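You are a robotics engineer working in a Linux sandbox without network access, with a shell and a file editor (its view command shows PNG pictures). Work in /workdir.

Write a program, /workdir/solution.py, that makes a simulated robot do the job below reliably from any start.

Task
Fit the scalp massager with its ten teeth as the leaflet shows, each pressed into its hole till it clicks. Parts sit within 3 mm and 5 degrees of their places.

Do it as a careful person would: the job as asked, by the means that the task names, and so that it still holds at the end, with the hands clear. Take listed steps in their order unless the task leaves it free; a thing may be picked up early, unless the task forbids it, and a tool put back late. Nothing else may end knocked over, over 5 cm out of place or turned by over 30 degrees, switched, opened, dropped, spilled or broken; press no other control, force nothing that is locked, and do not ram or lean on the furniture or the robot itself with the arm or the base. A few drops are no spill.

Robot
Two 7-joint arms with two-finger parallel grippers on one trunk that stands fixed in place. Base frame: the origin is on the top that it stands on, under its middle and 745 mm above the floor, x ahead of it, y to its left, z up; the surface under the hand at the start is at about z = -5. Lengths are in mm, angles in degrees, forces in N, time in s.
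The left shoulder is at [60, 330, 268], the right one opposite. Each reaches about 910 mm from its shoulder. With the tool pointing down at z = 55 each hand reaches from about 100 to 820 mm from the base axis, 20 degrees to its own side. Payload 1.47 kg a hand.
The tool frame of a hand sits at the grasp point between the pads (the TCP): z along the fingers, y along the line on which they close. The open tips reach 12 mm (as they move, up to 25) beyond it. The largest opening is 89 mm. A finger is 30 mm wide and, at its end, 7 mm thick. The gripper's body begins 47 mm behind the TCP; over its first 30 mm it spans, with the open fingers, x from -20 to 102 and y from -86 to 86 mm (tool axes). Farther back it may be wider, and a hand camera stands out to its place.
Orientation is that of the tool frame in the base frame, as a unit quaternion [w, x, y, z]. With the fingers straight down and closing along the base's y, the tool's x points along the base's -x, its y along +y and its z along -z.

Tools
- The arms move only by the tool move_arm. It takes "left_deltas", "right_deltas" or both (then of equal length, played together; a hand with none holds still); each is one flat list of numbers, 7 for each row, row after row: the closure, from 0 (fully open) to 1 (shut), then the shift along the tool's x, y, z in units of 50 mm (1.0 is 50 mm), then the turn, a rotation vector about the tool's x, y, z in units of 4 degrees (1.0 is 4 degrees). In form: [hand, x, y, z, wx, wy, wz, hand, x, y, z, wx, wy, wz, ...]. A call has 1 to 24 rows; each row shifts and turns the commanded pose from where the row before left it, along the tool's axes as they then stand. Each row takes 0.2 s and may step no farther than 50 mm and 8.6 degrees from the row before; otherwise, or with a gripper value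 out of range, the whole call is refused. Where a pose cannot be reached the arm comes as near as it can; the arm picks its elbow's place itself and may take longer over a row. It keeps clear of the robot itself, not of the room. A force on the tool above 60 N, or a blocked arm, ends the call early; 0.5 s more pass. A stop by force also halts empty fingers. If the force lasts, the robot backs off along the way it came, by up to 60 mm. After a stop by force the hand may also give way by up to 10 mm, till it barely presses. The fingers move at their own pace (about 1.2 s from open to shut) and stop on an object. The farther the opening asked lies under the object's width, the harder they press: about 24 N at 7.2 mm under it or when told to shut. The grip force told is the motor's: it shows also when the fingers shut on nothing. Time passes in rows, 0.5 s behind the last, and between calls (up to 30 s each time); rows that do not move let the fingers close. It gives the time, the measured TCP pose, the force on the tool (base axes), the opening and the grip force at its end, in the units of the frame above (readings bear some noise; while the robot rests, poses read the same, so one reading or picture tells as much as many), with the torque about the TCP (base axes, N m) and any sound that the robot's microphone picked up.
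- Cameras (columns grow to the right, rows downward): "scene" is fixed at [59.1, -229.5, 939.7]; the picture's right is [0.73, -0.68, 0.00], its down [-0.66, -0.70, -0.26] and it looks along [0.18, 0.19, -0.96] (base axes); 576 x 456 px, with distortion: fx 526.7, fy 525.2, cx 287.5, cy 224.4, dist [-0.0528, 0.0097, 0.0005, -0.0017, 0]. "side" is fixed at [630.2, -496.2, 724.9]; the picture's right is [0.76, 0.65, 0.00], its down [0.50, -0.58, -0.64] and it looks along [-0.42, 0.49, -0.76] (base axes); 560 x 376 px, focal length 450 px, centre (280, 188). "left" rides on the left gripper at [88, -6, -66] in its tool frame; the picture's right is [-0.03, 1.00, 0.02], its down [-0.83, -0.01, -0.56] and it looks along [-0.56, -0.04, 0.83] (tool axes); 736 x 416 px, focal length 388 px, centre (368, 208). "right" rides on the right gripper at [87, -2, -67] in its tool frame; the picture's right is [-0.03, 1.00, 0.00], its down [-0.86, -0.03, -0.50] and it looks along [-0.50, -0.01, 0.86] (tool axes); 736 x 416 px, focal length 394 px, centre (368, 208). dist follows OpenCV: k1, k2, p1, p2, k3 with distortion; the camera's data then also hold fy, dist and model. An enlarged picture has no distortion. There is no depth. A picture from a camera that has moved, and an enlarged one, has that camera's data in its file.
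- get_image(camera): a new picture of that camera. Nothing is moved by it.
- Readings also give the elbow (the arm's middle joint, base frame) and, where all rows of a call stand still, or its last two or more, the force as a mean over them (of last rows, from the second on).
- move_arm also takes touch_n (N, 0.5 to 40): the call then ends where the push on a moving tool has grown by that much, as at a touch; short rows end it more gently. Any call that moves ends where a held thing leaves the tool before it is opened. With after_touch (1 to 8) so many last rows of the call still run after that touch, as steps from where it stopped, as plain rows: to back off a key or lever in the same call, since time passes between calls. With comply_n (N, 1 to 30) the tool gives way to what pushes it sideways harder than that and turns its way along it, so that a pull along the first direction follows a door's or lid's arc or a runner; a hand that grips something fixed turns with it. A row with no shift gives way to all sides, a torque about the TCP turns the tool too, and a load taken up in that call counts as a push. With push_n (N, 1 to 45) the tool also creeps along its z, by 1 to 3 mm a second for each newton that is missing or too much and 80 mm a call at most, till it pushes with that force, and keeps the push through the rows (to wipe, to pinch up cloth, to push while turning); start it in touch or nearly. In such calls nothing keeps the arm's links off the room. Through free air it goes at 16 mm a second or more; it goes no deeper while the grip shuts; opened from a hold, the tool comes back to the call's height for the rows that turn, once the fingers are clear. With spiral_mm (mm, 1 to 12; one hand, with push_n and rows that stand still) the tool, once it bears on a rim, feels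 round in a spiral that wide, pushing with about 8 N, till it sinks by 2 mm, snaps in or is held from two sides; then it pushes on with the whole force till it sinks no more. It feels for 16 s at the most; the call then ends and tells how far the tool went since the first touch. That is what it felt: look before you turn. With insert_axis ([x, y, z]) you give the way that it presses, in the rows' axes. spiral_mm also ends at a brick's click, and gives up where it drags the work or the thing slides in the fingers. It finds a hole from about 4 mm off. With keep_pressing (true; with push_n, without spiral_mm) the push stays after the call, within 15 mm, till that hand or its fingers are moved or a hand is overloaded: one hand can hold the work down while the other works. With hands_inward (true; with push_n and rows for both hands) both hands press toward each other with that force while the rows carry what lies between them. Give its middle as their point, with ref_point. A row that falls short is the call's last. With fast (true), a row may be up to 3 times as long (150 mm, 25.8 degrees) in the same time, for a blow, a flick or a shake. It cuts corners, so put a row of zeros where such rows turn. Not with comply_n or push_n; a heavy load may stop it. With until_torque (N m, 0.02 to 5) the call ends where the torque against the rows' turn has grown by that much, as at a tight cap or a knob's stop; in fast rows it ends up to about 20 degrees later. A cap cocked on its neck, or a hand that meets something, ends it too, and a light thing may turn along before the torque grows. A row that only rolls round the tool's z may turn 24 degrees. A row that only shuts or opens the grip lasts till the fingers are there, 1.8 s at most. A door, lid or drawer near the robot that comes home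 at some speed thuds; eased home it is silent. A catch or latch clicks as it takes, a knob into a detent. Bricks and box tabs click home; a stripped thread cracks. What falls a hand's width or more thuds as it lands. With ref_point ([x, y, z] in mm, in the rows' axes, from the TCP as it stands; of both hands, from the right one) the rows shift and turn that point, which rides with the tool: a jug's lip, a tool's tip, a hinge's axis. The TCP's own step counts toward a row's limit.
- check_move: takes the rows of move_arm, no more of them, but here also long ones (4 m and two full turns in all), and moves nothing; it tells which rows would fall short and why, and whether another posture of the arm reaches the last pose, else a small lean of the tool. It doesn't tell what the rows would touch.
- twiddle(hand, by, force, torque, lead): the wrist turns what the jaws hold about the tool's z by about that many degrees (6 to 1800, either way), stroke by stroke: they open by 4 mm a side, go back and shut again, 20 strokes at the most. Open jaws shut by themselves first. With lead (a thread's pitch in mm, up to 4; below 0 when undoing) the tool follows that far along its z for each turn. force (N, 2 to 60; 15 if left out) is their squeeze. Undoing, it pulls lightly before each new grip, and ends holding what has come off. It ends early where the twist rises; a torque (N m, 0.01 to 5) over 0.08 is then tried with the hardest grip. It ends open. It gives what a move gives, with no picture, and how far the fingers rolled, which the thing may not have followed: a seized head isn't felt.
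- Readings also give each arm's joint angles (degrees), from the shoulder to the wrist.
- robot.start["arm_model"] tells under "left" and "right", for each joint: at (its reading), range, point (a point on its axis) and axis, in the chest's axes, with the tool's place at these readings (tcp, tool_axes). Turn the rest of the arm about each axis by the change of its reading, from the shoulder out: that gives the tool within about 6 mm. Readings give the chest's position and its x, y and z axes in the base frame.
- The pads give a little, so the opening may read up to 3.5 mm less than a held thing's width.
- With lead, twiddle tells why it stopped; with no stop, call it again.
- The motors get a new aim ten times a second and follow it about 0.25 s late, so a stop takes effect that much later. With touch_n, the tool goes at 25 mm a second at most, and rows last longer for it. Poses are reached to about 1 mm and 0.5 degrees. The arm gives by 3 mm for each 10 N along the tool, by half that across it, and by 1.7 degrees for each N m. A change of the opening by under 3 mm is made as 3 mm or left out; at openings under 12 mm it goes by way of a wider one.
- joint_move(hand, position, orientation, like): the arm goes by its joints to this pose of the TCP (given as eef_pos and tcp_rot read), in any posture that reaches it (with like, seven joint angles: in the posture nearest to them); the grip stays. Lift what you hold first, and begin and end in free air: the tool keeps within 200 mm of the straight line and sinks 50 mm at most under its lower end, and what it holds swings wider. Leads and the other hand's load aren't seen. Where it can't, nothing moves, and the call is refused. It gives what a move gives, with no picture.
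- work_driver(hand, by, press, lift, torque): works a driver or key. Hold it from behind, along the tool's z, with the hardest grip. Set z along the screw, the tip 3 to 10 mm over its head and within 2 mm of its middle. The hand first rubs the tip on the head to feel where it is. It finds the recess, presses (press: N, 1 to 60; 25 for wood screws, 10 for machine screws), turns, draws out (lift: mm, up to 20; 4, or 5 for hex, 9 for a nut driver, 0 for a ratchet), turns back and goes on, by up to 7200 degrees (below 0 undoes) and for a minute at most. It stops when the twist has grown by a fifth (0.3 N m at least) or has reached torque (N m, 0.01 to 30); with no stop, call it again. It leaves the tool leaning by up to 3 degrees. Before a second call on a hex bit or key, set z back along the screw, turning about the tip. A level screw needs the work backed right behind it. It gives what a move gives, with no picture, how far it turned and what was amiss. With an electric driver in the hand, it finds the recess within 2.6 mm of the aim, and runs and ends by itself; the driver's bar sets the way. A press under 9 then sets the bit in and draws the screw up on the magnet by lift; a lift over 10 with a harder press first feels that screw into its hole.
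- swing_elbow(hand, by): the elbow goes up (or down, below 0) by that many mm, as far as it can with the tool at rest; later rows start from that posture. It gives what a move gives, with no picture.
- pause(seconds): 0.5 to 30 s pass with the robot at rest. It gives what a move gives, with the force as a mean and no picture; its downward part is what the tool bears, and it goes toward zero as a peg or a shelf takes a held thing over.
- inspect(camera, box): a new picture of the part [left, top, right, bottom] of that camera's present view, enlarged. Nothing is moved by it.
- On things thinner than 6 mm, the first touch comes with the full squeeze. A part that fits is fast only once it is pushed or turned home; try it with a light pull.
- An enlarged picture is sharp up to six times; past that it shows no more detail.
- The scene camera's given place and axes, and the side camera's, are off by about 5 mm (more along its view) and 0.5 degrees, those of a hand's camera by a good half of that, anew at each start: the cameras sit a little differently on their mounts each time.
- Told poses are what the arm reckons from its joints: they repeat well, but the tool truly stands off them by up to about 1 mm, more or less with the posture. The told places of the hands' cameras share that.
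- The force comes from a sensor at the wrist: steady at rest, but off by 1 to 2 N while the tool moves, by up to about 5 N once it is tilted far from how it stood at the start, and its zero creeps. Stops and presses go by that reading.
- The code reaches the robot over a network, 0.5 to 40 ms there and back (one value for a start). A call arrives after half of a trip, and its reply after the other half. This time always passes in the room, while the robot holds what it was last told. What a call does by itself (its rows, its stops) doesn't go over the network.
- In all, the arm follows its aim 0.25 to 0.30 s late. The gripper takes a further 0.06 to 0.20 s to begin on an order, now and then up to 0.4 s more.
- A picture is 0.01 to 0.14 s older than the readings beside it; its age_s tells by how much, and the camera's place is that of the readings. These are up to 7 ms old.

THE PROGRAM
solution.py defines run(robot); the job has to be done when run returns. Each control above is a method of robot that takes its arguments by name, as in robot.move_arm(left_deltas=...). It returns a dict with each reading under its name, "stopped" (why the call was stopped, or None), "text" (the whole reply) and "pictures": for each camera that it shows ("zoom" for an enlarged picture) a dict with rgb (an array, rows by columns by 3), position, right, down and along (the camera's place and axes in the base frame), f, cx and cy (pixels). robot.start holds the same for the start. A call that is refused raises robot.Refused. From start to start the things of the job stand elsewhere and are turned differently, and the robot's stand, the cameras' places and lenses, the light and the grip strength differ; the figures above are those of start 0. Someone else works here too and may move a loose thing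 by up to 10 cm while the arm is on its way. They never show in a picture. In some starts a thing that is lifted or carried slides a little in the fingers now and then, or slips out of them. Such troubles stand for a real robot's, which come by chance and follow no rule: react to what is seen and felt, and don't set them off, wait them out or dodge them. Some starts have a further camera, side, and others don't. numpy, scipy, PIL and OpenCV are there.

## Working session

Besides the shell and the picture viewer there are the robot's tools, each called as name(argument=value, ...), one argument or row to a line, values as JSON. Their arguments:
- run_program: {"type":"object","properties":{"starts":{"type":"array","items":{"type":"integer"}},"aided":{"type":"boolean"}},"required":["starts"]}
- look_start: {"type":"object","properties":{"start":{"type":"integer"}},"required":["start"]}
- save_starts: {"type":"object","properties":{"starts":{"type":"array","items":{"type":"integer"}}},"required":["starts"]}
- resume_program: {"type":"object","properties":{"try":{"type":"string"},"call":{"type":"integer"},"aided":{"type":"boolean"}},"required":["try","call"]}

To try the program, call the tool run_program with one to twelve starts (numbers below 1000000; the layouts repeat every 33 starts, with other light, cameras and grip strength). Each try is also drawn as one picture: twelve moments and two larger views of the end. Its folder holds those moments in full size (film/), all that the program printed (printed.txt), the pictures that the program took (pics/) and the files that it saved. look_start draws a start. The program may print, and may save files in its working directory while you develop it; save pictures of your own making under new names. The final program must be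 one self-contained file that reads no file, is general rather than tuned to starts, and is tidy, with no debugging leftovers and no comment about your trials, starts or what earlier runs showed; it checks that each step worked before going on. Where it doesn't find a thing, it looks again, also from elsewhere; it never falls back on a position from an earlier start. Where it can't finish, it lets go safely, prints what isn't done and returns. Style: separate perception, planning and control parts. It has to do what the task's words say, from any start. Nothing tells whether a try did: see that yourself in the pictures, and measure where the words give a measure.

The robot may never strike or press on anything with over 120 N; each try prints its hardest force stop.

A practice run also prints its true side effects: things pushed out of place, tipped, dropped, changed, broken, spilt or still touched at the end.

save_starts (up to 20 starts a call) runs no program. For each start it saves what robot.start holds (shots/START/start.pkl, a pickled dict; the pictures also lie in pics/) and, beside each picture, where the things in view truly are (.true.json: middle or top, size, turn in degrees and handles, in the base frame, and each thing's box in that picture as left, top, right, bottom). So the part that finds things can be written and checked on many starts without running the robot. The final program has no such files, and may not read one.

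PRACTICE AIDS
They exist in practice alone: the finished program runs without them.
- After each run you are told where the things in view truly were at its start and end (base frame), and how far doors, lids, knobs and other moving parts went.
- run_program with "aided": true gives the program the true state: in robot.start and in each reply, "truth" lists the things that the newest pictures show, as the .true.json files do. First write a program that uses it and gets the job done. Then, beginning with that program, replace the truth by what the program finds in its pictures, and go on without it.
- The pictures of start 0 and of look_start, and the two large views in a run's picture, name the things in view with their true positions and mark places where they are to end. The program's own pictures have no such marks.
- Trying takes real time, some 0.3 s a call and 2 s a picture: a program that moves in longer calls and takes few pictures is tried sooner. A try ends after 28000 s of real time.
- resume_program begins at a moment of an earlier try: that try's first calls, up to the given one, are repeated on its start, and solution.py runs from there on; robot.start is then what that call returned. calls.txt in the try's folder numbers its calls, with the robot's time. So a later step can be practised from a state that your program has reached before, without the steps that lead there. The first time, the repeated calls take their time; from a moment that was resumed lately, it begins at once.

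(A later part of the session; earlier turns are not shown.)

```bash
cd /workdir; wc -l src/*; cat dev/build.sh; cat src/00_head.py; grep -n "ROOM_RIGHT\|overhang\|def reach\|back_out\|def make_way" src/*.py
```

```text
    30 src/00_head.py
   117 src/05_geometry.py
   200 src/10_models.py
   190 src/20_view.py
   162 src/30_find.py
   211 src/40_measure.py
   113 src/45_stray.py
   674 src/50_plan.py
   196 src/60_rig.py
   810 src/70_job.py
  2703 total
cd /workdir; cat src/[0-9]*.py dev/tail.py | sed "s/DROPS_HERE/${1:-0}/" > dev/sol.py; cp dev/sol.py solution.py
"""Fit the ten teeth of the scalp massager, in the leaflet's order.

The file has three parts: perception (models fitted to the pictures), planning
(grasps, viewpoints and routes that are in reach and clear of things) and
control (the moves, and the job with its checks). Units: mm, degrees, N.
"""

import itertools
import math
from contextlib import suppress
from dataclasses import dataclass, field, replace
from functools import partial

import cv2
import numpy as np
from scipy import ndimage
from scipy.spatial.distance import cdist
from scipy.spatial.transform import Rotation

UP = np.array([0.0, 0.0, 1.0])

# Colour directions in which a thing differs from what lies around it.
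DARKER = np.array([-1.0, -1.0, -1.0])
REDDER = np.array([1.0, -0.5, -0.5])
ANY_COLOUR = np.zeros(3)
# Brightness and two hue differences, weighted as they count toward an edge.
EDGE_COLOURS = np.array([[1 / 3, 1 / 3, 1 / 3], [1.2, -1.2, 0], [0.6, 0.6, -1.2]]).T
FAINT_EDGE = 0.012


src/50_plan.py:16:ROOM_LEFT, ROOM_RIGHT, ROOM_BEHIND = 800.0, 565.0, 350.0    # the arms keep this near to the mat
src/50_plan.py:279:    def overhang(self, hand, links):
src/50_plan.py:283:        right = max(ROOM_RIGHT, work.into(self.arms[hand].shoulder)[0] + 30)
src/50_plan.py:293:        cramped = ((self.overhang(hand, links) > 0) | (self.distance(links[:, 8:13]).min(1) < 70)
src/50_plan.py:301:        bend, twist, overhang = postures[:, 3], np.abs(postures[:, 6]), self.overhang(hand, links)
src/50_plan.py:305:                and overhang.max() <= max(0, overhang[0], overhang[-1]) + 10
src/50_plan.py:322:                             excess(self.overhang(hand, skeleton), -110, 0),
src/70_job.py:73:    def make_way(self, hand, sweep):
src/70_job.py:129:    def back_out(self, hand):
src/70_job.py:163:    def reach(self, options, hover=0.0):
src/70_job.py:179:            self.back_out(hand)
```

```bash
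cd /workdir; cat src/60_rig.py
```

```text
# ======================================================================
# Control: the arms, grippers and cameras
# ======================================================================

HANDS = ("left", "right")


class Setback(Exception):
    """A step did not work; the job looks again and tries anew."""


class Rig:
    """The robot's controls in terms of poses, with the newest readings."""

    def __init__(self, robot):
        self.robot, self.reading = robot, robot.start
        self.closure = {hand: float(np.clip(1 - self.opening(hand) / FULL_OPENING, 0, 1))
                        for hand in HANDS}
        self.lenses = {name: View(picture) for name, picture in robot.start["pictures"].items()}
        self.mounts = {hand: self.tool(hand).relative(self.lenses[hand].camera) for hand in HANDS}
        self.mount_errors = {hand: [] for hand in HANDS}
        self.whites = {}
        self.clicks = 0

    # ---- readings

    def tool(self, hand):
        w, x, y, z = self.reading[hand + "_tcp_rot"]
        return Frame(self.reading[hand + "_eef_pos"], Rotation.from_quat([x, y, z, w]).as_matrix())

    def camera(self, hand):
        return self.tool(hand).carry(self.mounts[hand])

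    def pose(self, hand):
        return pose_of(self.tool(hand))

    def joints(self, hand):
        return np.array(self.reading[hand + "_joint angles"], float)

    def opening(self, hand):
        return float(self.reading[hand + "_grip_width"])

    def force(self, hand):
        return np.array(self.reading[hand + "_contact_force"], float)

    def call(self, control, **arguments):
        """Use one of the robot's controls, counting the clicks that are heard."""
        try:
            reply = getattr(self.robot, control)(**arguments)
        except self.robot.Refused as refusal:
            raise Setback(f"{control} was refused ({refusal})") from refusal
        sound = str(reply.get("heard", ""))
        self.clicks += "snap" in sound or "click" in sound
        return reply

    # ---- cameras

    def view(self, camera, picture, whole):
        """A picture as a view: colour cast and mounting error removed, fingers masked."""
        view = View(picture)
        if camera in HANDS:
            view.tool = view.camera.carry(self.mounts[camera].relative(Frame(np.zeros(3))))
            errors = self.mount_errors[camera]
            if whole and self.opening(camera) > FULL_OPENING - 0.5:
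                fit = fit_fingers(view)
                errors.append((fit.support, view.tool.into(fit.frame.origin)))
                note("fingers", camera, *errors[-1])
            if errors:
                best = max(support for support, _ in errors)
                error = np.median([e for support, e in errors if support > best - 0.1], 0)
                view.camera = Frame(view.camera.origin - view.tool.axes @ error, view.camera.axes)
            fingers = [view.tool.out(corners(box)) for box in hand_boxes(self.opening(camera))[:4]]
            view.blocked = view.cover(fingers, 2)
        if whole:
            self.whites.setdefault(camera, []).append(white_balance(view))
        view.white = np.median(self.whites[camera][-3:], 0)
        return view

    def picture(self, camera):
        reply = self.call("get_image", camera=camera)
        return self.view(camera, reply["pictures"][camera], True)

    def close_up(self, camera, points, margin):
        """An enlarged picture of the points with a margin (mm); None if out of sight."""
        lens = self.lenses[camera]
        if camera in HANDS:
            lens.camera = self.camera(camera)
        pixels = lens.project(points)
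        border = margin * lens.pixels_per_mm(np.mean(points, 0))
        low = np.clip(pixels.min(0) - border, 0, lens.size)
        high = np.clip(pixels.max(0) + border, 0, lens.size)
        if np.any(high - low < 4):
            return None
        size = lens.size * np.clip(np.max((high - low) / lens.size), 1 / 5.5, 1)
        low = np.clip((low + high - size) / 2, 0, lens.size - size)
        reply = self.call("inspect", camera=camera, box=[int(v) for v in (*low, *low + size)])
        return self.view(camera, reply["pictures"]["zoom"], False)

    # ---- moves

    def rows(self, hand, path):
        """Rows that lead along a path whose first pose is the present one."""
        axes = pose_axes(path)
        shifts = (np.diff(path[:, :3], axis=0)[:, None] @ axes[:-1])[:, 0]
        turns = Rotation.from_matrix(np.swapaxes(axes[:-1], 1, 2) @ axes[1:]).as_rotvec(degrees=True)
        return np.c_[np.full(len(shifts), self.closure[hand]), shifts / 50, turns / 4]

    def still(self, hand, count=1):
        return np.tile([self.closure[hand], 0, 0, 0, 0, 0, 0], (count, 1))

    def play(self, hand, rows, **options):
        """Run rows; gives the reason if they were stopped."""
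        for first in range(0, len(rows), 24):
            deltas = {hand + "_deltas": [float(v) for v in rows[first:first + 24].ravel()]}
            self.reading = self.call("move_arm", **deltas, **options)
            if self.reading["stopped"]:
                return self.reading["stopped"]
        return None

    def in_reach(self, hand, path):
        spacing = 1.0
        while len(thinned(path, 60 * spacing, 20 * spacing)) > 25:
            spacing *= 1.25
        rows = self.rows(hand, thinned(path, 60 * spacing, 20 * spacing))
        reply = self.call("check_move", **{hand + "_deltas": [float(v) for v in rows.ravel()]})
        return "fall short" not in reply["text"]

    def follow(self, hand, path, gently=False):
        """Travel through free air; gently goes slowly enough to stop at a touch."""
        path = thinned(path, 10, 2) if gently else thinned(path, 42, 8.2)
        stopped = self.play(hand, np.vstack([self.rows(hand, path), self.still(hand)]),
                            **({"touch_n": 8.0} if gently else {}))
        if stopped:
            raise Setback(f"the {hand} arm was stopped on its way ({stopped})")
        if np.linalg.norm(self.tool(hand).origin - path[-1, :3]) > (5 if gently else 12):
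            raise Setback(f"the {hand} arm fell short of its goal")

    def raise_elbow(self, hand, by):
        self.reading = self.call("swing_elbow", hand=hand, by=float(max(by, 0) + 10))

    def take_posture(self, hand, joints):
        """Change the arm's posture; the tool ends where it is now."""
        self.reading = self.call("joint_move", hand=hand, like=[float(v) for v in joints],
                                 position=[float(v) for v in self.reading[hand + "_eef_pos"]],
                                 orientation=[float(v) for v in self.reading[hand + "_tcp_rot"]])

    def shift(self, hand, by, spacing=10.0, **options):
        """Shift the commanded pose, also under load; gives the reason of a stop."""
        start = self.pose(hand)
        path = line_of_poses(start, start + np.r_[by, 0, 0, 0], spacing, 4)
        return self.play(hand, self.rows(hand, path), **options)

    def lower(self, hand, goal, force, spacing=1.0):
        """Line up over a point and sink gently to it; True if something is met before."""
        start = self.pose(hand)
        way = start[2] - goal[2]
        if way <= 0:
            return False
        over = start + np.r_[0.7 * (goal[:2] - start[:2]), -min(way, 0.5), 0, 0, 0]
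        down = line_of_poses(over, raised(over, goal[2] - over[2]), max(spacing, way / 22.5), 4)
        return bool(self.play(hand, self.rows(hand, np.vstack([start, down])), touch_n=force))

    def feel_down(self, hand, goal, expected, force, spacing=1.0):
        """Like lower, but a touch above the expected height counts only if it repeats."""
        for attempt in range(4):
            before = self.pose(hand)
            if not self.lower(hand, goal, force, spacing):
                return False
            *place, height = self.pose(hand)[:3]
            note("felt", height - expected, self.force(hand))
            if height < expected or (attempt > 0 and height > before[2] - 0.7):
                break
            goal, force = np.r_[place, goal[2]], max(force, 4.0)
        return True

    def set_opening(self, hand, opening):
        closure = float(np.clip(1 - opening / FULL_OPENING, 0, 1))
        if abs(closure - self.closure[hand]) > 0.005:
            self.closure[hand] = closure
            self.play(hand, self.still(hand))


def thinned(path, spacing, turn):
    """As few of a path's poses as keep its corners and the steps within the limits."""
    moves = np.diff(path, axis=0)
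    path = path[np.r_[True, np.linalg.norm(moves, axis=1) > 1e-6]] if len(path) > 2 else path
    moves = np.diff(path, axis=0)
    kept = [0]
    for i in range(1, len(path) - 1):
        ahead = path[i + 1] - path[kept[-1]]
        if (np.linalg.norm(ahead[:3]) > spacing or abs(ahead[3]) + np.linalg.norm(ahead[4:]) > turn
                or unit(moves[i - 1]) @ unit(moves[i]) < 0.8):
            kept.append(i)
    return path[kept + [len(path) - 1]]
```

```bash
cd /workdir; cat src/50_plan.py
```

```text
# ======================================================================
# Planning
#
# A pose is a row (x, y, z, yaw, lean x, lean y): the TCP, the turn about the
# vertical and the lean as a rotation vector. All zero angles mean fingers down
# and the camera toward the robot. Costs are infinite for what cannot be done.
# ======================================================================

FINGERS_DOWN = np.diag([-1.0, 1.0, -1.0])
WRIST_LENGTH = 247.0
REGRASP_COST = 4.0
LAST_RESORT_COST = 17.0
DRAG_DISTANCE = 32.0
ELBOW_ROOM = 125.0      # a standing tooth nearer than this may hinder taking a lying one
CAMERA_PLACE = np.array([88.0, 0.0, -70.0])
ROOM_LEFT, ROOM_RIGHT, ROOM_BEHIND = 800.0, 565.0, 350.0    # the arms keep this near to the mat


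def pose_axes(poses):
    poses = np.asarray(poses, float)
    return rotation(poses[..., 4:] @ LEVEL) @ rotation(poses[..., 3:4] * UP) @ FINGERS_DOWN


def frame_of(pose):
    return Frame(pose[:3], pose_axes(pose))


def pose_of(frame):
    lean = turn_between(-UP, frame.axis)
    return np.r_[frame.origin, bearing(-rotation(-lean) @ frame.axes[:, 0]), lean[:2]]


def raised(poses, height):
    return poses + np.multiply.outer(height, np.eye(6)[2])


def poses_at(point, tool_point, yaws, lean):
    """Poses that put a point of the tool on a point; the lean turns with the yaw."""
    yaws = np.atleast_1d(yaws).astype(float)
    leans = (rotation(yaws[:, None] * UP) @ np.asarray(lean, float)[..., None])[:, :2, 0]
    poses = np.c_[np.zeros((len(yaws), 3)), yaws, leans]
    poses[:, :3] = point - (pose_axes(poses) @ np.asarray(tool_point, float)[..., None])[..., 0]
    return poses


def tilted(tilt):
    """Lean about the line on which the fingers close; above 0 lifts the camera."""
    return np.multiply.outer(tilt, [0.0, 1.0, 0.0])


def upright_poses(held, tip, yaws):
    """Poses that stand the held tooth with the tip of its peg on a point."""
    return poses_at(tip, held.frame.origin, yaws, turn_between(FINGERS_DOWN @ held.frame.axis, UP))


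def excess(value, free, limit):
    """Cost that is 0 up to the free value and 1 at the limit."""
    return np.maximum((value - free) / (limit - free), 0) ** 2


class Arm:
    """Kinematics of one arm."""

    def __init__(self, hand, model, chest):
        self.side = 1 if hand == "left" else -1
        self.reference = np.array(model["at"], float)
        self.points = np.array(model["point"], float) + chest
        self.axes = unit(model["axis"])
        self.tool = Frame(np.add(model["tcp"], chest), np.array(model["tool_axes"], float).T)
        self.shoulder = self.points[0]

    def forward(self, joints):
        turn = np.tile(np.eye(3), (len(joints), 1, 1))
        shift = np.zeros((len(joints), 3))
        points, axes = [], []
        for point, axis, angle in zip(self.points, self.axes, (joints - self.reference).T):
            points.append(turn @ point + shift)
            axes.append(turn @ axis)
            turn = turn @ rotation(angle[:, None] * axis)
            shift = points[-1] - turn @ point
        points.append(turn @ self.tool.origin + shift)
        return np.stack(points, 1), np.stack(axes, 1), turn @ self.tool.axes

    def azimuth(self, poses):
        return bearing(poses[..., :3] - WRIST_LENGTH * pose_axes(poses)[..., 2] - self.shoulder)

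    def unwound(self, pose, last_joint):
        """The pose with its yaw counted on as far as the last joint is turned."""
        yaw = self.azimuth(pose) + self.side * (last_joint + 180)
        return np.r_[pose[:3], yaw + wrap(pose[3] - yaw), pose[4:]]

    def step_toward(self, joints, origins, goal, willing, damping):
        """Joint steps that take the tool toward goals, and how far off it is before them."""
        points, axes, turn = self.forward(joints)
        twist = Rotation.from_matrix(goal @ np.swapaxes(turn, 1, 2)).as_rotvec()
        error = np.c_[(origins - points[:, 7]) / 300, twist]
        slope = np.concatenate([np.cross(axes, points[:, 7:] - points[:, :7]) / 300, axes], -1)
        pull = slope * np.array(willing)[:, None]
        step = pull @ np.linalg.solve(np.swapaxes(slope, 1, 2) @ pull + damping * np.eye(6), error[..., None])
        return np.degrees(step[..., 0]), np.linalg.norm(error, axis=1)

    def solve(self, poses):
        """Joint angles with the elbow up for the poses, and whether they reach them."""
        goal, azimuth = pose_axes(poses), self.azimuth(poses)
        joints = np.tile([0.0, -10, 0, 120, 0, 70, 0], (len(poses), 1))
        joints[:, 0] = -self.side * azimuth
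        joints[:, 6] = self.side * (poses[:, 3] - azimuth) - 180
        for _ in range(22):
            step, error = self.step_toward(joints, poses[:, :3], goal, [1, 1, 0.02, 1, 1, 1, 1], 1e-3)
            joints += step * (20 / np.maximum(np.abs(step).max(1, keepdims=True), 20))
        joints[:, 6] = wrap(joints[:, 6])
        return joints, error < 0.01

    def track(self, joints, path):
        """The postures that the arm takes by itself along a path: it moves its joints least."""
        postures = [joints[None]]
        for pose, goal in zip(path[1:], pose_axes(path[1:])):
            postures.append(postures[-1] + self.step_toward(postures[-1], pose[:3], goal, [1] * 7, 1e-4)[0])
        return np.vstack(postures)

    def poses(self, joints):
        points, _, axes = self.forward(joints)
        return np.array([pose_of(Frame(origin, turn)) for origin, turn in zip(points[:, 7], axes)])

    def skeleton(self, joints):
        """Points along the arm: first the shoulder's housing, last the TCP."""
        points = self.forward(joints)[0]
        housing = self.shoulder + 70 * heading(-self.side * joints[:, 0] - 90)
        chain = [housing, points[:, 0], points[:, 3], points[:, 5], points[:, 6], points[:, 7]]
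        return np.concatenate([np.linspace(a, b, 4, endpoint=False, axis=1)
                               for a, b in zip(chain, chain[1:])] + [points[:, 7:]], 1)

    def balls(self, joints, opening):
        """The arm as spheres (x, y, z, radius) in each posture; the last four are the hand."""
        links = self.skeleton(joints)
        camera = links[:, -1:] + (self.forward(joints)[2] @ CAMERA_PLACE)[:, None]
        centres = np.concatenate([links[:, :18], elbow_housing(links), links[:, 18:], camera], 1)
        radii = [55] * 4 + [65] * 12 + [50, 55, 60] + [45 + opening / 2] * 2 + [15 + opening / 2, 40]
        return np.dstack([centres, np.tile(radii, (len(joints), 1))])


def elbow_housing(links):
    return links[:, 8:9] + links[:, 0:1] - links[:, 4:5]


def ball_gaps(balls, others):
    """Free space from each sphere to the nearest one of the others."""
    flat, others = balls.reshape(-1, 4), others.reshape(-1, 4)
    gaps = (cdist(flat[:, :3], others[:, :3]) - others[:, 3]).min(1) - flat[:, 3]
    return gaps.reshape(balls.shape[:-1])


def hands_gap(arm, other):
    """Least free space between either arm's hand and the other arm (spheres)."""
    return min(ball_gaps(arm[:, -4:], other).min(), ball_gaps(other[:, -4:], arm).min())


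def intrusion(arm, sweep):
    """Cost of an arm's postures for standing near where the other arm moves (spheres)."""
    gaps = ball_gaps(arm, sweep)
    return 4 * (excess(gaps[:, 7:].min(1), 230, 20) + excess(gaps[:, 0], 100, 20))


@dataclass
class Option:
    """A pose for a hand, what it costs, and the opening it needs (None: as it is)."""
    cost: float
    hand: str
    pose: np.ndarray
    opening: float = None


@dataclass
class Pick(Option):
    """A way to take a tooth; upright tells that it can then be stood in a hole."""
    tooth: Tooth = None
    pinch: np.ndarray = None
    upright: bool = True

    @property
    def held(self):
        """The tooth in the tool frame, where the pinch is given too."""
        return Tooth(self.tooth.kind, frame_of(self.pose).relative(self.tooth.frame))


@dataclass
class Nudge(Option):
    """A way to shift a lying tooth with the shut finger tips.

    They touch down at the pose, rise by the lift and then make the stroke.
    """
    tooth: Tooth = None
    lift: float = 0.0
    stroke: np.ndarray = None
    follows: float = 1.0    # the share of the stroke that the tooth travels


@dataclass
class Drag(Pick):
    """A way to draw a rack aside by one of its teeth."""
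    stroke: np.ndarray = None


def resemblance(options, model):
    """From 1 for options that are the same as the model to 0 for quite different ones."""
    poses = np.array([option.pose for option in options])
    shift = np.linalg.norm(poses[:, :3] - model.pose[:3], axis=1)
    turn = np.degrees(Rotation.from_matrix(pose_axes(poses) @ pose_axes(model.pose).T).magnitude())
    same_hand = np.array([option.hand == model.hand for option in options])
    return same_hand * np.exp(-(shift / 60) ** 2) * (0.2 + 0.8 * np.exp(-(turn / 25) ** 2))


class Planner:
    """Chooses poses and routes from the scene and the arms' kinematics."""

    YAWS = np.arange(0.0, 360.0, 15.0)
    MAST = np.array([(0, 0, z, 52) for z in (10, 50)] + [(x, 0, 130, 35) for x in (-70, -20, 30)]
                    + [(-0.1 * z, 0, z, 30) for z in range(170, 700, 40)], float)
    # The robot itself keeps these spheres of a hand off those of an arm's column.
    HAND_GUARDS = np.array([(0, 0, 7, 28), (0, 33, -52, 29), (0, -33, -52, 29), (-22, 0, -100, 45),
                            (0, 0, -170, 50), (84, 0, -79, 28)], float)
    COLUMN_GUARDS = [(-6, 0, 21, 49), (16, 0, 68, 60), (8, 0, 137, 56), (0, 0, 200, 55)]

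    def __init__(self, arms, scene):
        self.arms, self.scene = arms, scene
        feet = [plate.origin for plate in scene.plates]
        column = [(0, 0, -10, 67), (-70, 0, 55, 35)] + [(0, 0, z, 52) for z in range(30, 300, 30)]
        self.body = np.vstack([self.MAST] + [np.add(column, [*foot, 0]) for foot in feet])
        self.guards = np.vstack([np.add(self.COLUMN_GUARDS, [*foot, 0]) for foot in feet])

    # ---- what is in the way

    def obstacles(self):
        """(frame, box, margin) of everything with flat sides."""
        boxes = [(frame, box, 0.0) for frame, box in self.scene.blocks()]
        return boxes + ([(self.scene.leaflet, LEAFLET_BOX, 6.0)] if self.scene.leaflet else [])

    def distance(self, points):
        """From points to the table and the obstacles with flat sides."""
        distance = points[..., 2] - self.scene.table
        for frame, box, margin in self.obstacles():
            distance = np.minimum(distance, box_distance(frame.into(points), box) * frame.scale - margin)
        return distance

    def balls(self, without=None):
        return np.vstack([self.body] + [tooth.balls() for tooth in self.scene.teeth(without)])

    def clearance(self, poses, opening, held=None, without=None):
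        """Least free space round the hand; its bulky parts count as less clear."""
        if len(poses) > 400:
            return np.concatenate([self.clearance(part, opening, held, without)
                                   for part in np.array_split(poses, len(poses) // 300 + 1)])
        axes, origins, balls = pose_axes(poses), poses[:, None, :3], self.balls(without)
        centres = (balls[:, :3] - origins) @ axes
        guards = np.dstack([(self.guards[:, :3] - origins) @ axes, np.tile(self.guards[:, 3], (len(poses), 1))])
        boxes, clear = hand_boxes(opening), 5 * ball_gaps(guards, self.HAND_GUARDS).min(1)
        for group, spacing, margin, share in ((boxes[:4], 6, 0, 1.0), (boxes[4:], 25, 3, 0.6)):
            points = np.vstack([box_edges(box, spacing) for box in group])
            gap = self.distance(points @ np.swapaxes(axes, 1, 2) + origins).min(1)
            for box in group:
                gap = np.minimum(gap, (box_distance(centres, box) - balls[:, 3]).min(1))
            clear = np.minimum(clear, share * (gap - margin))
        for *centre, radius in held.balls()[::2] if held else ():
            gap = np.minimum(self.distance(axes @ centre + poses[:, :3]),
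                             (np.linalg.norm(centres - centre, axis=-1) - balls[:, 3]).min(1))
            clear = np.minimum(clear, gap - radius)
        return clear

    def skirting(self, poses):
        """The poses, shifted outward where they would bring the fingers too near a column."""
        poses, (*tip, radius) = np.array(poses), self.HAND_GUARDS[0]
        for *centre, size in self.guards[1::len(self.COLUMN_GUARDS)]:
            away = poses[..., :3] + pose_axes(poses) @ tip - centre
            needed = np.sqrt(np.maximum((size + radius + 5) ** 2 - away[..., 2:] ** 2, 0))
            lacking = needed - np.linalg.norm(away[..., :2], axis=-1, keepdims=True)
            poses[..., :2] += np.clip(lacking, 0, 30) * unit(away[..., :2])
        return poses

    def overhang(self, hand, links):
        """How far an arm stands out of the space round the work; walls may lie beyond."""
        work = self.scene.work
        x, y, _ = np.moveaxis(work.into(np.concatenate([elbow_housing(links), links[:, 8:]], 1)), -1, 0)
        right = max(ROOM_RIGHT, work.into(self.arms[hand].shoulder)[0] + 30)
        out = np.max([-x - ROOM_LEFT, x + 0.08 * np.abs(y) - right, y + 0.08 * np.abs(x) - ROOM_BEHIND], 0)
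        return np.maximum(out[:, :-1].max(1), out[:, -1] + 50)

    def posture_holds(self, hand, joints, path):
        """For how many poses of a path the arm stays near enough to its planned posture."""
        arm = self.arms[hand]
        postures = arm.track(joints, path)
        links = arm.skeleton(postures)
        stray = np.linalg.norm(links - arm.skeleton(arm.solve(path)[0]), axis=-1)
        cramped = ((self.overhang(hand, links) > 0) | (self.distance(links[:, 8:13]).min(1) < 70)
                   | (postures[:, 3] > 172) | (np.abs(postures[:, 6]) > 166))
        strayed = np.maximum(stray[:, 8], 2.2 * stray[:, 0]) > np.where(cramped, 20, 115)
        return int(np.argmax(np.append(strayed, True)))

    def passable(self, hand, postures):
        """Whether the arm can go through these postures, clear of the room and its joints' ends."""
        links = self.arms[hand].skeleton(postures)
        bend, twist, overhang = postures[:, 3], np.abs(postures[:, 6]), self.overhang(hand, links)
        return (bend.max() <= max(176, bend[0], bend[-1]) + 1
                and twist.max() <= max(165, twist[0], twist[-1]) + 1
                and np.all(np.abs(np.diff(postures, axis=0))[:, [0, 6]] < [22, 60])
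                and overhang.max() <= max(0, overhang[0], overhang[-1]) + 10
                and self.distance(links[:, 8:17]).min() > 55)

    def posture_cost(self, hand, poses):
        """How near the arm comes to its joints' ends, the robot's body and the room."""
        arm = self.arms[hand]
        joints, reached = arm.solve(poses)
        strain = np.array([
            excess(np.abs(joints[:, 0]), 110, 165), excess(np.abs(joints[:, 1]), 70, 110),
            excess(joints[:, 3], 155, 177), excess(joints[:, 3], 135, 25),
            excess(np.abs(joints[:, 4]), 60, 150), excess(joints[:, 5], 130, 170),
< truncated lines 316-440 >
...self.with_posture(hand, np.vstack(grips), crowding + extra)
                    picks += [Pick(cost, hand, pose, PICK_OPENING, teeth[i // len(self.YAWS)], pinch)
                              for i, (cost, pose) in enumerate(zip(costs, np.vstack(grips)))
                              if np.isfinite(cost)]
            if picks and min(pick.cost for pick in picks) < 1.5 + abs(tilts[0]) / 20:
                break
        return picks

    def lying_grips(self, points, yaws, tilts, opening, inset=None):
        """Poses, and their pinches, that grip lying teeth with a finger's corner on the ground.

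        The pinch lies inset from the finger's lower side; by default, midway
        along the line on which the pads meet the tooth.
        """
        lift = TOOTH_RADIUS * self.scene.scale - 0.2
        angle = np.radians(np.maximum(np.abs(tilts), 0.01))
        if inset is None:
            inset = np.minimum(lift / (2 * np.sin(angle)), FINGER_HALF_WIDTH)
        pinches = np.stack([np.copysign(FINGER_HALF_WIDTH - inset, -tilts), 0 * angle,
                            tip_reach(opening) - (lift - inset * np.sin(angle)) / np.cos(angle)], -1)
        return poses_at(points, pinches, yaws, tilted(tilts)), pinches

    def lying_families(self, tooth):
        """(upright, opening, penalties, poses, pinches) of the grips on a lying tooth."""
        along = bearing(tooth.frame.axis)
        for opening, narrow in ((PICK_OPENING, 0.0), (17.0, 0.7)):
            tilt, depth = grid((50, 55, 60, 65), (7.5, 9.5))
            yield (True, opening, narrow + np.abs(tilt - 60) / 15 + (9.5 - depth) / 6,
                   *self.lying_grips(tooth.below_top(depth[:, None]), along + 0 * tilt, tilt, opening))
            turn, skew, tilt, share = grid((0, 180), (0, -7, 7), np.arange(-30, 61, 10),
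                                           (0.2, 0.4, 0.55, 0.7))
            yield (False, opening, narrow + np.abs(tilt) / 50 + np.abs(skew) / 14 + 3 * np.abs(share - 0.4),
                   *self.lying_grips(tooth.below_top(share[:, None] * tooth.length),
                                     along + turn + skew, tilt, opening))
        styles = np.array([(0.01, 15.7, 0.0), (0.01, 10, 0.2), (0.01, 7, 0.5), (10, 5.5, 0.9),
                           (20, 4.7, 1.3), (30, 4.3, 1.7), (40, 4.0, 2.1), (52, 3.9, 3.0), (64, 3.9, 3.5)])
        turn, side, style = grid((-90, 90), (-1, 1), range(len(styles)))
        tilt, inset, penalty = styles[style.astype(int)].T
        opening = tooth.length + 10
        yield (False, opening, 0.8 + penalty,
               *self.lying_grips(tooth.middle, along + turn, side * tilt, opening, inset))

    def leaning_families(self, tooth):
        """The same for a tooth that is propped up on something."""
        for opening, narrow in ((PICK_OPENING, 0.0), (17.0, 0.9)):
            turn, tilt, depth, offset, bite = grid(
                (0, 180), np.arange(-40, 61, 10), np.linspace(7.5, tooth.length - 14, 5), (0, -9, 9), (4, 7))
            pinches = np.c_[offset, 0 * offset, tip_reach(opening) - bite]
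            poses = poses_at(tooth.below_top(depth[:, None]), pinches, bearing(tooth.frame.axis) + turn, tilted(tilt))
            cost = narrow + np.abs(tilt) / 60 + np.abs(offset) / 25 + (7 - bite) / 6
            cost[self.clearance(poses, opening, without=tooth) < 0.5] = np.inf
            endwise = -pose_axes(poses)[..., 2] @ tooth.frame.axis
            for upright, chosen in ((True, (endwise > 0.76) & (depth < 8)), (False, np.abs(endwise) < 0.6)):
                yield upright, opening, cost[chosen], poses[chosen], pinches[chosen]

    def lying_picks(self, tooth, placing, without=None):
        """Ways to take a lying or leaning tooth: to stand it in a hole, or just to move it."""
        picks = []
        families = self.lying_families if tooth.flat else self.leaning_families
        for upright, opening, cost, poses, pinches in families(tooth):
            cost = cost + self.approach_cost(raised(poses, 3), opening, without or tooth)
            family = [Pick(cost[i], None, poses[i], opening, tooth, pinches[i], upright)
                      for i in np.flatnonzero(np.isfinite(cost))]
            sequels = [placing(pick.held) if upright else dict.fromkeys(self.arms, REGRASP_COST)
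                       for pick in family]
            for hand in self.arms if family else ():
                strains = self.descent_cost(hand, poses[np.isfinite(cost)])
                picks += [replace(pick, hand=hand, cost=pick.cost + strain + sequel[hand])
                          for pick, strain, sequel in zip(family, strains, sequels)]
        return [pick for pick in picks if np.isfinite(pick.cost)]

    def descent_cost(self, hand, poses):
        costs = self.posture_cost(hand, np.vstack([poses, raised(poses, 40)]))
        return costs.reshape(2, -1).max(0)

    def leeway(self, tooth, way):
        """How far a lying tooth can go that way before it comes up against something."""
        steps = np.arange(0, 91, 2.0)
        balls, others = tooth.balls(), self.balls(tooth)
        centres = balls[:, :3] + np.multiply.outer(steps, way)[:, None]
        gaps = [np.linalg.norm(centres - other[:3], axis=-1) - other[3] for other in others]
        gaps += [box_distance(frame.into(centres), box) * frame.scale - margin
                 for frame, box, margin in self.obstacles()]
        gaps = (np.array(gaps) - balls[:, 3]).min(2)
        blocked = np.any((gaps < 1.5) & (gaps < gaps[:, :1] - 0.3), 0)
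        return steps[np.argmax(blocked) - 1] if blocked.any() else steps[-1]

    def prospect(self, tooth, way, distances):
        """(cost, distance) of the best place that way for taking a lying tooth."""
        places = [(np.inf, 0.0)]
        for distance in np.unique(np.minimum(distances, self.leeway(tooth, way))):
            if distance >= distances[0] / 2:
                there = Tooth(tooth.kind, Frame(distance * way).carry(tooth.frame))
                picks = self.lying_picks(there, self.any_sequel, tooth)
                places += [(pick.cost + distance / 25, distance) for pick in picks]
                places += [(4 * REGRASP_COST - distance / 25, distance)]
        return min(places)

    def nudges(self, tooth):
        """Ways to roll or shove a tooth that lies hemmed in toward where it can be taken."""
        along, nudges = bearing(tooth.frame.axis), []
        for way in heading(along + np.array([-90, 90])):
            nudges += self.rolls(tooth, way, *self.prospect(tooth, way, (8, 16, 30, 50, 80)))
        for ahead, veer in itertools.product((along, along + 180), (0, -20, 20)):
            way = heading(ahead + veer)
            cost, distance = self.prospect(tooth, way, (20, 40, 65))
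            nudges += self.shoves(tooth, ahead, distance * way, cost + abs(veer) / 40)
        return nudges

    def rolls(self, tooth, way, prospect, distance):
        """Strokes with the finger tips' long edge across the tooth, which rolls half as far."""
        turn, skew, lean, length = grid((0, 180), (0, -22, 22, -40, 40), np.arange(-52, 53, 13),
                                        np.unique(np.minimum((4, 6, 8, 11, 15, 20), distance)))
        trailing = length / np.cos(np.radians(skew)) + 2.5
        edge = np.c_[np.where(turn == 0, 1, -1) * (FINGER_HALF_WIDTH - trailing),
                     -FINGER_THICKNESS * np.sign(lean), np.full(len(lean), tip_reach(0))]
        crown = tooth.below_top(0.4 * tooth.length) + TOOTH_RADIUS * self.scene.scale * UP
        poses = poses_at(crown, edge, bearing(way) + turn + skew, np.outer(lean, [1, 0, 0]))
        cost = prospect + 0.5 + (min(distance, 20) - length) / 6 + np.abs(lean) / 60 + np.abs(skew) / 40
        return self.strokes(Nudge(0, None, None, 0, tooth, lift=-1.2, follows=0.5),
                            poses, np.outer(2 * length, way), cost)

    def shoves(self, tooth, ahead, stroke, prospect):
        """Strokes with a side of the finger tips against the tooth's rear end."""
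        turn, offset, forward, sideways = grid((0, 90, 180, 270), (0, -0.6, 0.6), (0, 15, 30),
                                               np.arange(-45, 46, 15))
        front, left = heading(-turn), heading(90 - turn)
        edge = (front + offset[:, None] * left) * [-FINGER_HALF_WIDTH, FINGER_THICKNESS, 0] + tip_reach(0) * UP
        behind = tooth.middle - (tooth.length / 2 + 3 + forward[:, None] / 6) * heading(ahead)
        behind[:, 2] = self.scene.ground(tooth.middle)
        poses = poses_at(behind, edge, ahead + turn, forward[:, None] * left + sideways[:, None] * front)
        tips = np.vstack([corners(box) for box in hand_boxes(0)[:2]])
        rise = behind[:, 2] - poses[:, 2] - (pose_axes(poses)[:, 2] @ tips.T).min(1)
        cost = prospect + 1 + np.abs(offset) + (forward + np.abs(sideways)) / 50
        return self.strokes(Nudge(0, None, None, 0, tooth, lift=1.2), raised(poses, rise),
                            np.tile(stroke, (len(poses), 1)), np.where(rise < 2.5, cost, np.inf))

    def strokes(self, model, poses, strokes, cost):
        """Those of the nudges that are clear of things and in reach."""
        starts = raised(poses, 3.0 * (model.lift > 0))
        ends = starts + np.c_[strokes, np.zeros_like(strokes)]
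        cost = cost + self.approach_cost(starts, 0, model.tooth, 1.2)
        for stage in np.linspace(ends, starts, 5)[:-1]:
            cost[self.clearance(stage, 0, without=model.tooth) < 1.5] = np.inf
        nudges = []
        for hand in self.arms:
            totals = np.max([self.with_posture(hand, stage, cost) for stage in (raised(starts, 40), starts, ends)], 0)
            nudges += [replace(model, cost=totals[i], hand=hand, pose=poses[i], stroke=strokes[i])
                       for i in np.flatnonzero(np.isfinite(totals))]
        return nudges

    def drags(self, tooth):
        """Ways to draw a rack a little aside so that a tooth beside it can be taken."""
        drags, scene = [], self.scene
        for rack in (rack for rack in scene.racks if np.linalg.norm(rack.frame.origin - tooth.middle) < 120):
            rest = replace(scene, racks=[other for other in scene.racks if other is not rack], table=-np.inf)
            surroundings = Planner(self.arms, rest)
            for slot in rack.filled:
                stroke = DRAG_DISTANCE * unit(rack.mouth(slot) - rack.frame.origin)
                moved = replace(rack, frame=Frame(stroke).carry(rack.frame))
                rim = moved.frame.out(box_edges(rack.boxes[1], 6))
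                if min(surroundings.distance(rim).min(),
                       ball_gaps(np.c_[rim, np.zeros(len(rim))], surroundings.balls()).min()) < 3:
                    continue
                after = Planner(self.arms, replace(scene, racks=rest.racks + [moved]))
                room = ball_gaps(tooth.balls(), np.c_[rim, np.zeros(len(rim))]).min()
                prospect = min([3 * REGRASP_COST] + [pick.cost for pick in after.lying_picks(tooth, self.any_sequel)])
                for pick in self.standing_picks([rack.seated(slot)], self.any_sequel) if room > 15 else ():
                    drags.append(Drag(**{**vars(pick), "cost": pick.cost + prospect + 3 - room / 10}, stroke=stroke))
        return drags

    def clearings(self, tooth):
        """Ways to take away the racked tooth that stands nearest to a lying one."""
        standing = [(np.linalg.norm(other.middle - tooth.middle), other)
                    for rack in self.scene.racks for other in rack.teeth()]
        for distance, other in sorted(standing, key=lambda entry: entry[0]):
            picks = self.standing_picks([other], self.any_sequel) if distance < ELBOW_ROOM else []
            if picks:
                least = min(pick.cost for pick in picks)
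                return [replace(pick, cost=pick.cost - least + LAST_RESORT_COST) for pick in picks]
        return []

    def any_sequel(self, _held):
        return dict.fromkeys(self.arms, 2.5)

    def resting_places(self, hand, joints, held, lean, opening, holder, hole):
        """Poses that lay the held tooth on bare table, where a slanted grip can take it."""
        work, radius = self.scene.massager.frame, TOOTH_RADIUS * self.scene.scale
        spots = work.out(np.column_stack(grid(
            np.arange(-140, 141, 35), (-190, -155, -120, -90, 90, 120, 155), [0])))
        spots[:, 2] = self.scene.table + radius
        balls = self.balls()
        room = (np.linalg.norm(spots[:, None, :2] - balls[:, :2], axis=-1) - balls[:, 3]).min(1)
        for frame, box, margin in self.obstacles():
            room = np.minimum(room, box_distance(frame.into(spots), box) * frame.scale - margin)
        keep = ((room > held.length / 2 + 4) & (spots[:, 0] > self.arms[hand].shoulder[0])
                & (cdist(spots[:, :2], self.guards[:, :2]).min(1) > 120))
        index, yaws = grid(np.flatnonzero(keep), self.YAWS)
        spots, room = spots[index.astype(int)], room[index.astype(int)]
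        if len(spots) == 0:
            return []
        poses = poses_at(spots, held.middle, yaws, lean)
        tops = pose_axes(poses) @ held.frame.axis
        poses = raised(poses, (held.length / 2 - radius) * np.abs(tops[:, 2]))
        cost = self.approach_cost(raised(poses, 4), opening) + excess(room, 55, 20)
        tops = heading(bearing(tops))
        again, _ = self.lying_grips(spots + tops * (held.length / 2 - 7.5), bearing(tops),
                                    np.full(len(spots), 60.0), PICK_OPENING)
        lying = self.scene.lying(held.kind, spots[0], bearing(tops[0])).frame
        placing = self.insertion_cost(Tooth(held.kind, frame_of(again[0]).relative(lying)), holder, hole)
        crowding = self.approach_cost(raised(again, 4), PICK_OPENING)
        cost += np.min([self.with_posture(taker, again, crowding + min(placing[taker], 6))
                        for taker in self.arms], 0)
        return self.options(hand, joints, poses, cost)

    def presses(self, hand, joints, tooth):
        """Poses with the shut finger tips on a tooth's top."""
        yaws, tilt = grid(self.YAWS, (0, -7, 7))
        poses = poses_at(tooth.below_top(0), tip_reach(0) * UP, yaws, tilted(tilt))
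        return self.options(hand, joints, poses, self.approach_cost(poses, 0, tooth) + np.abs(tilt) / 4, 0)


def line_of_poses(start, end, spacing, turn, least=1):
    change = end - start
    steps = max(np.linalg.norm(change[:3]) / spacing, np.linalg.norm(change[3:]) / turn, least)
    return np.linspace(start, end, int(math.ceil(steps)) + 1)


def arc(centre, start, end, bulge, count):
    """Level points that swing round a centre from start to end, bulging by that much."""
    a, b = start[:2] - centre[:2], end[:2] - centre[:2]
    share = np.linspace(0, 1, count)
    radius = np.linalg.norm(a) * (1 - share) + np.linalg.norm(b) * share + bulge * np.sin(np.pi * share)
    return centre[:2] + radius[:, None] * heading(bearing(a) + share * (bearing(b) - bearing(a)))[:, :2]
```

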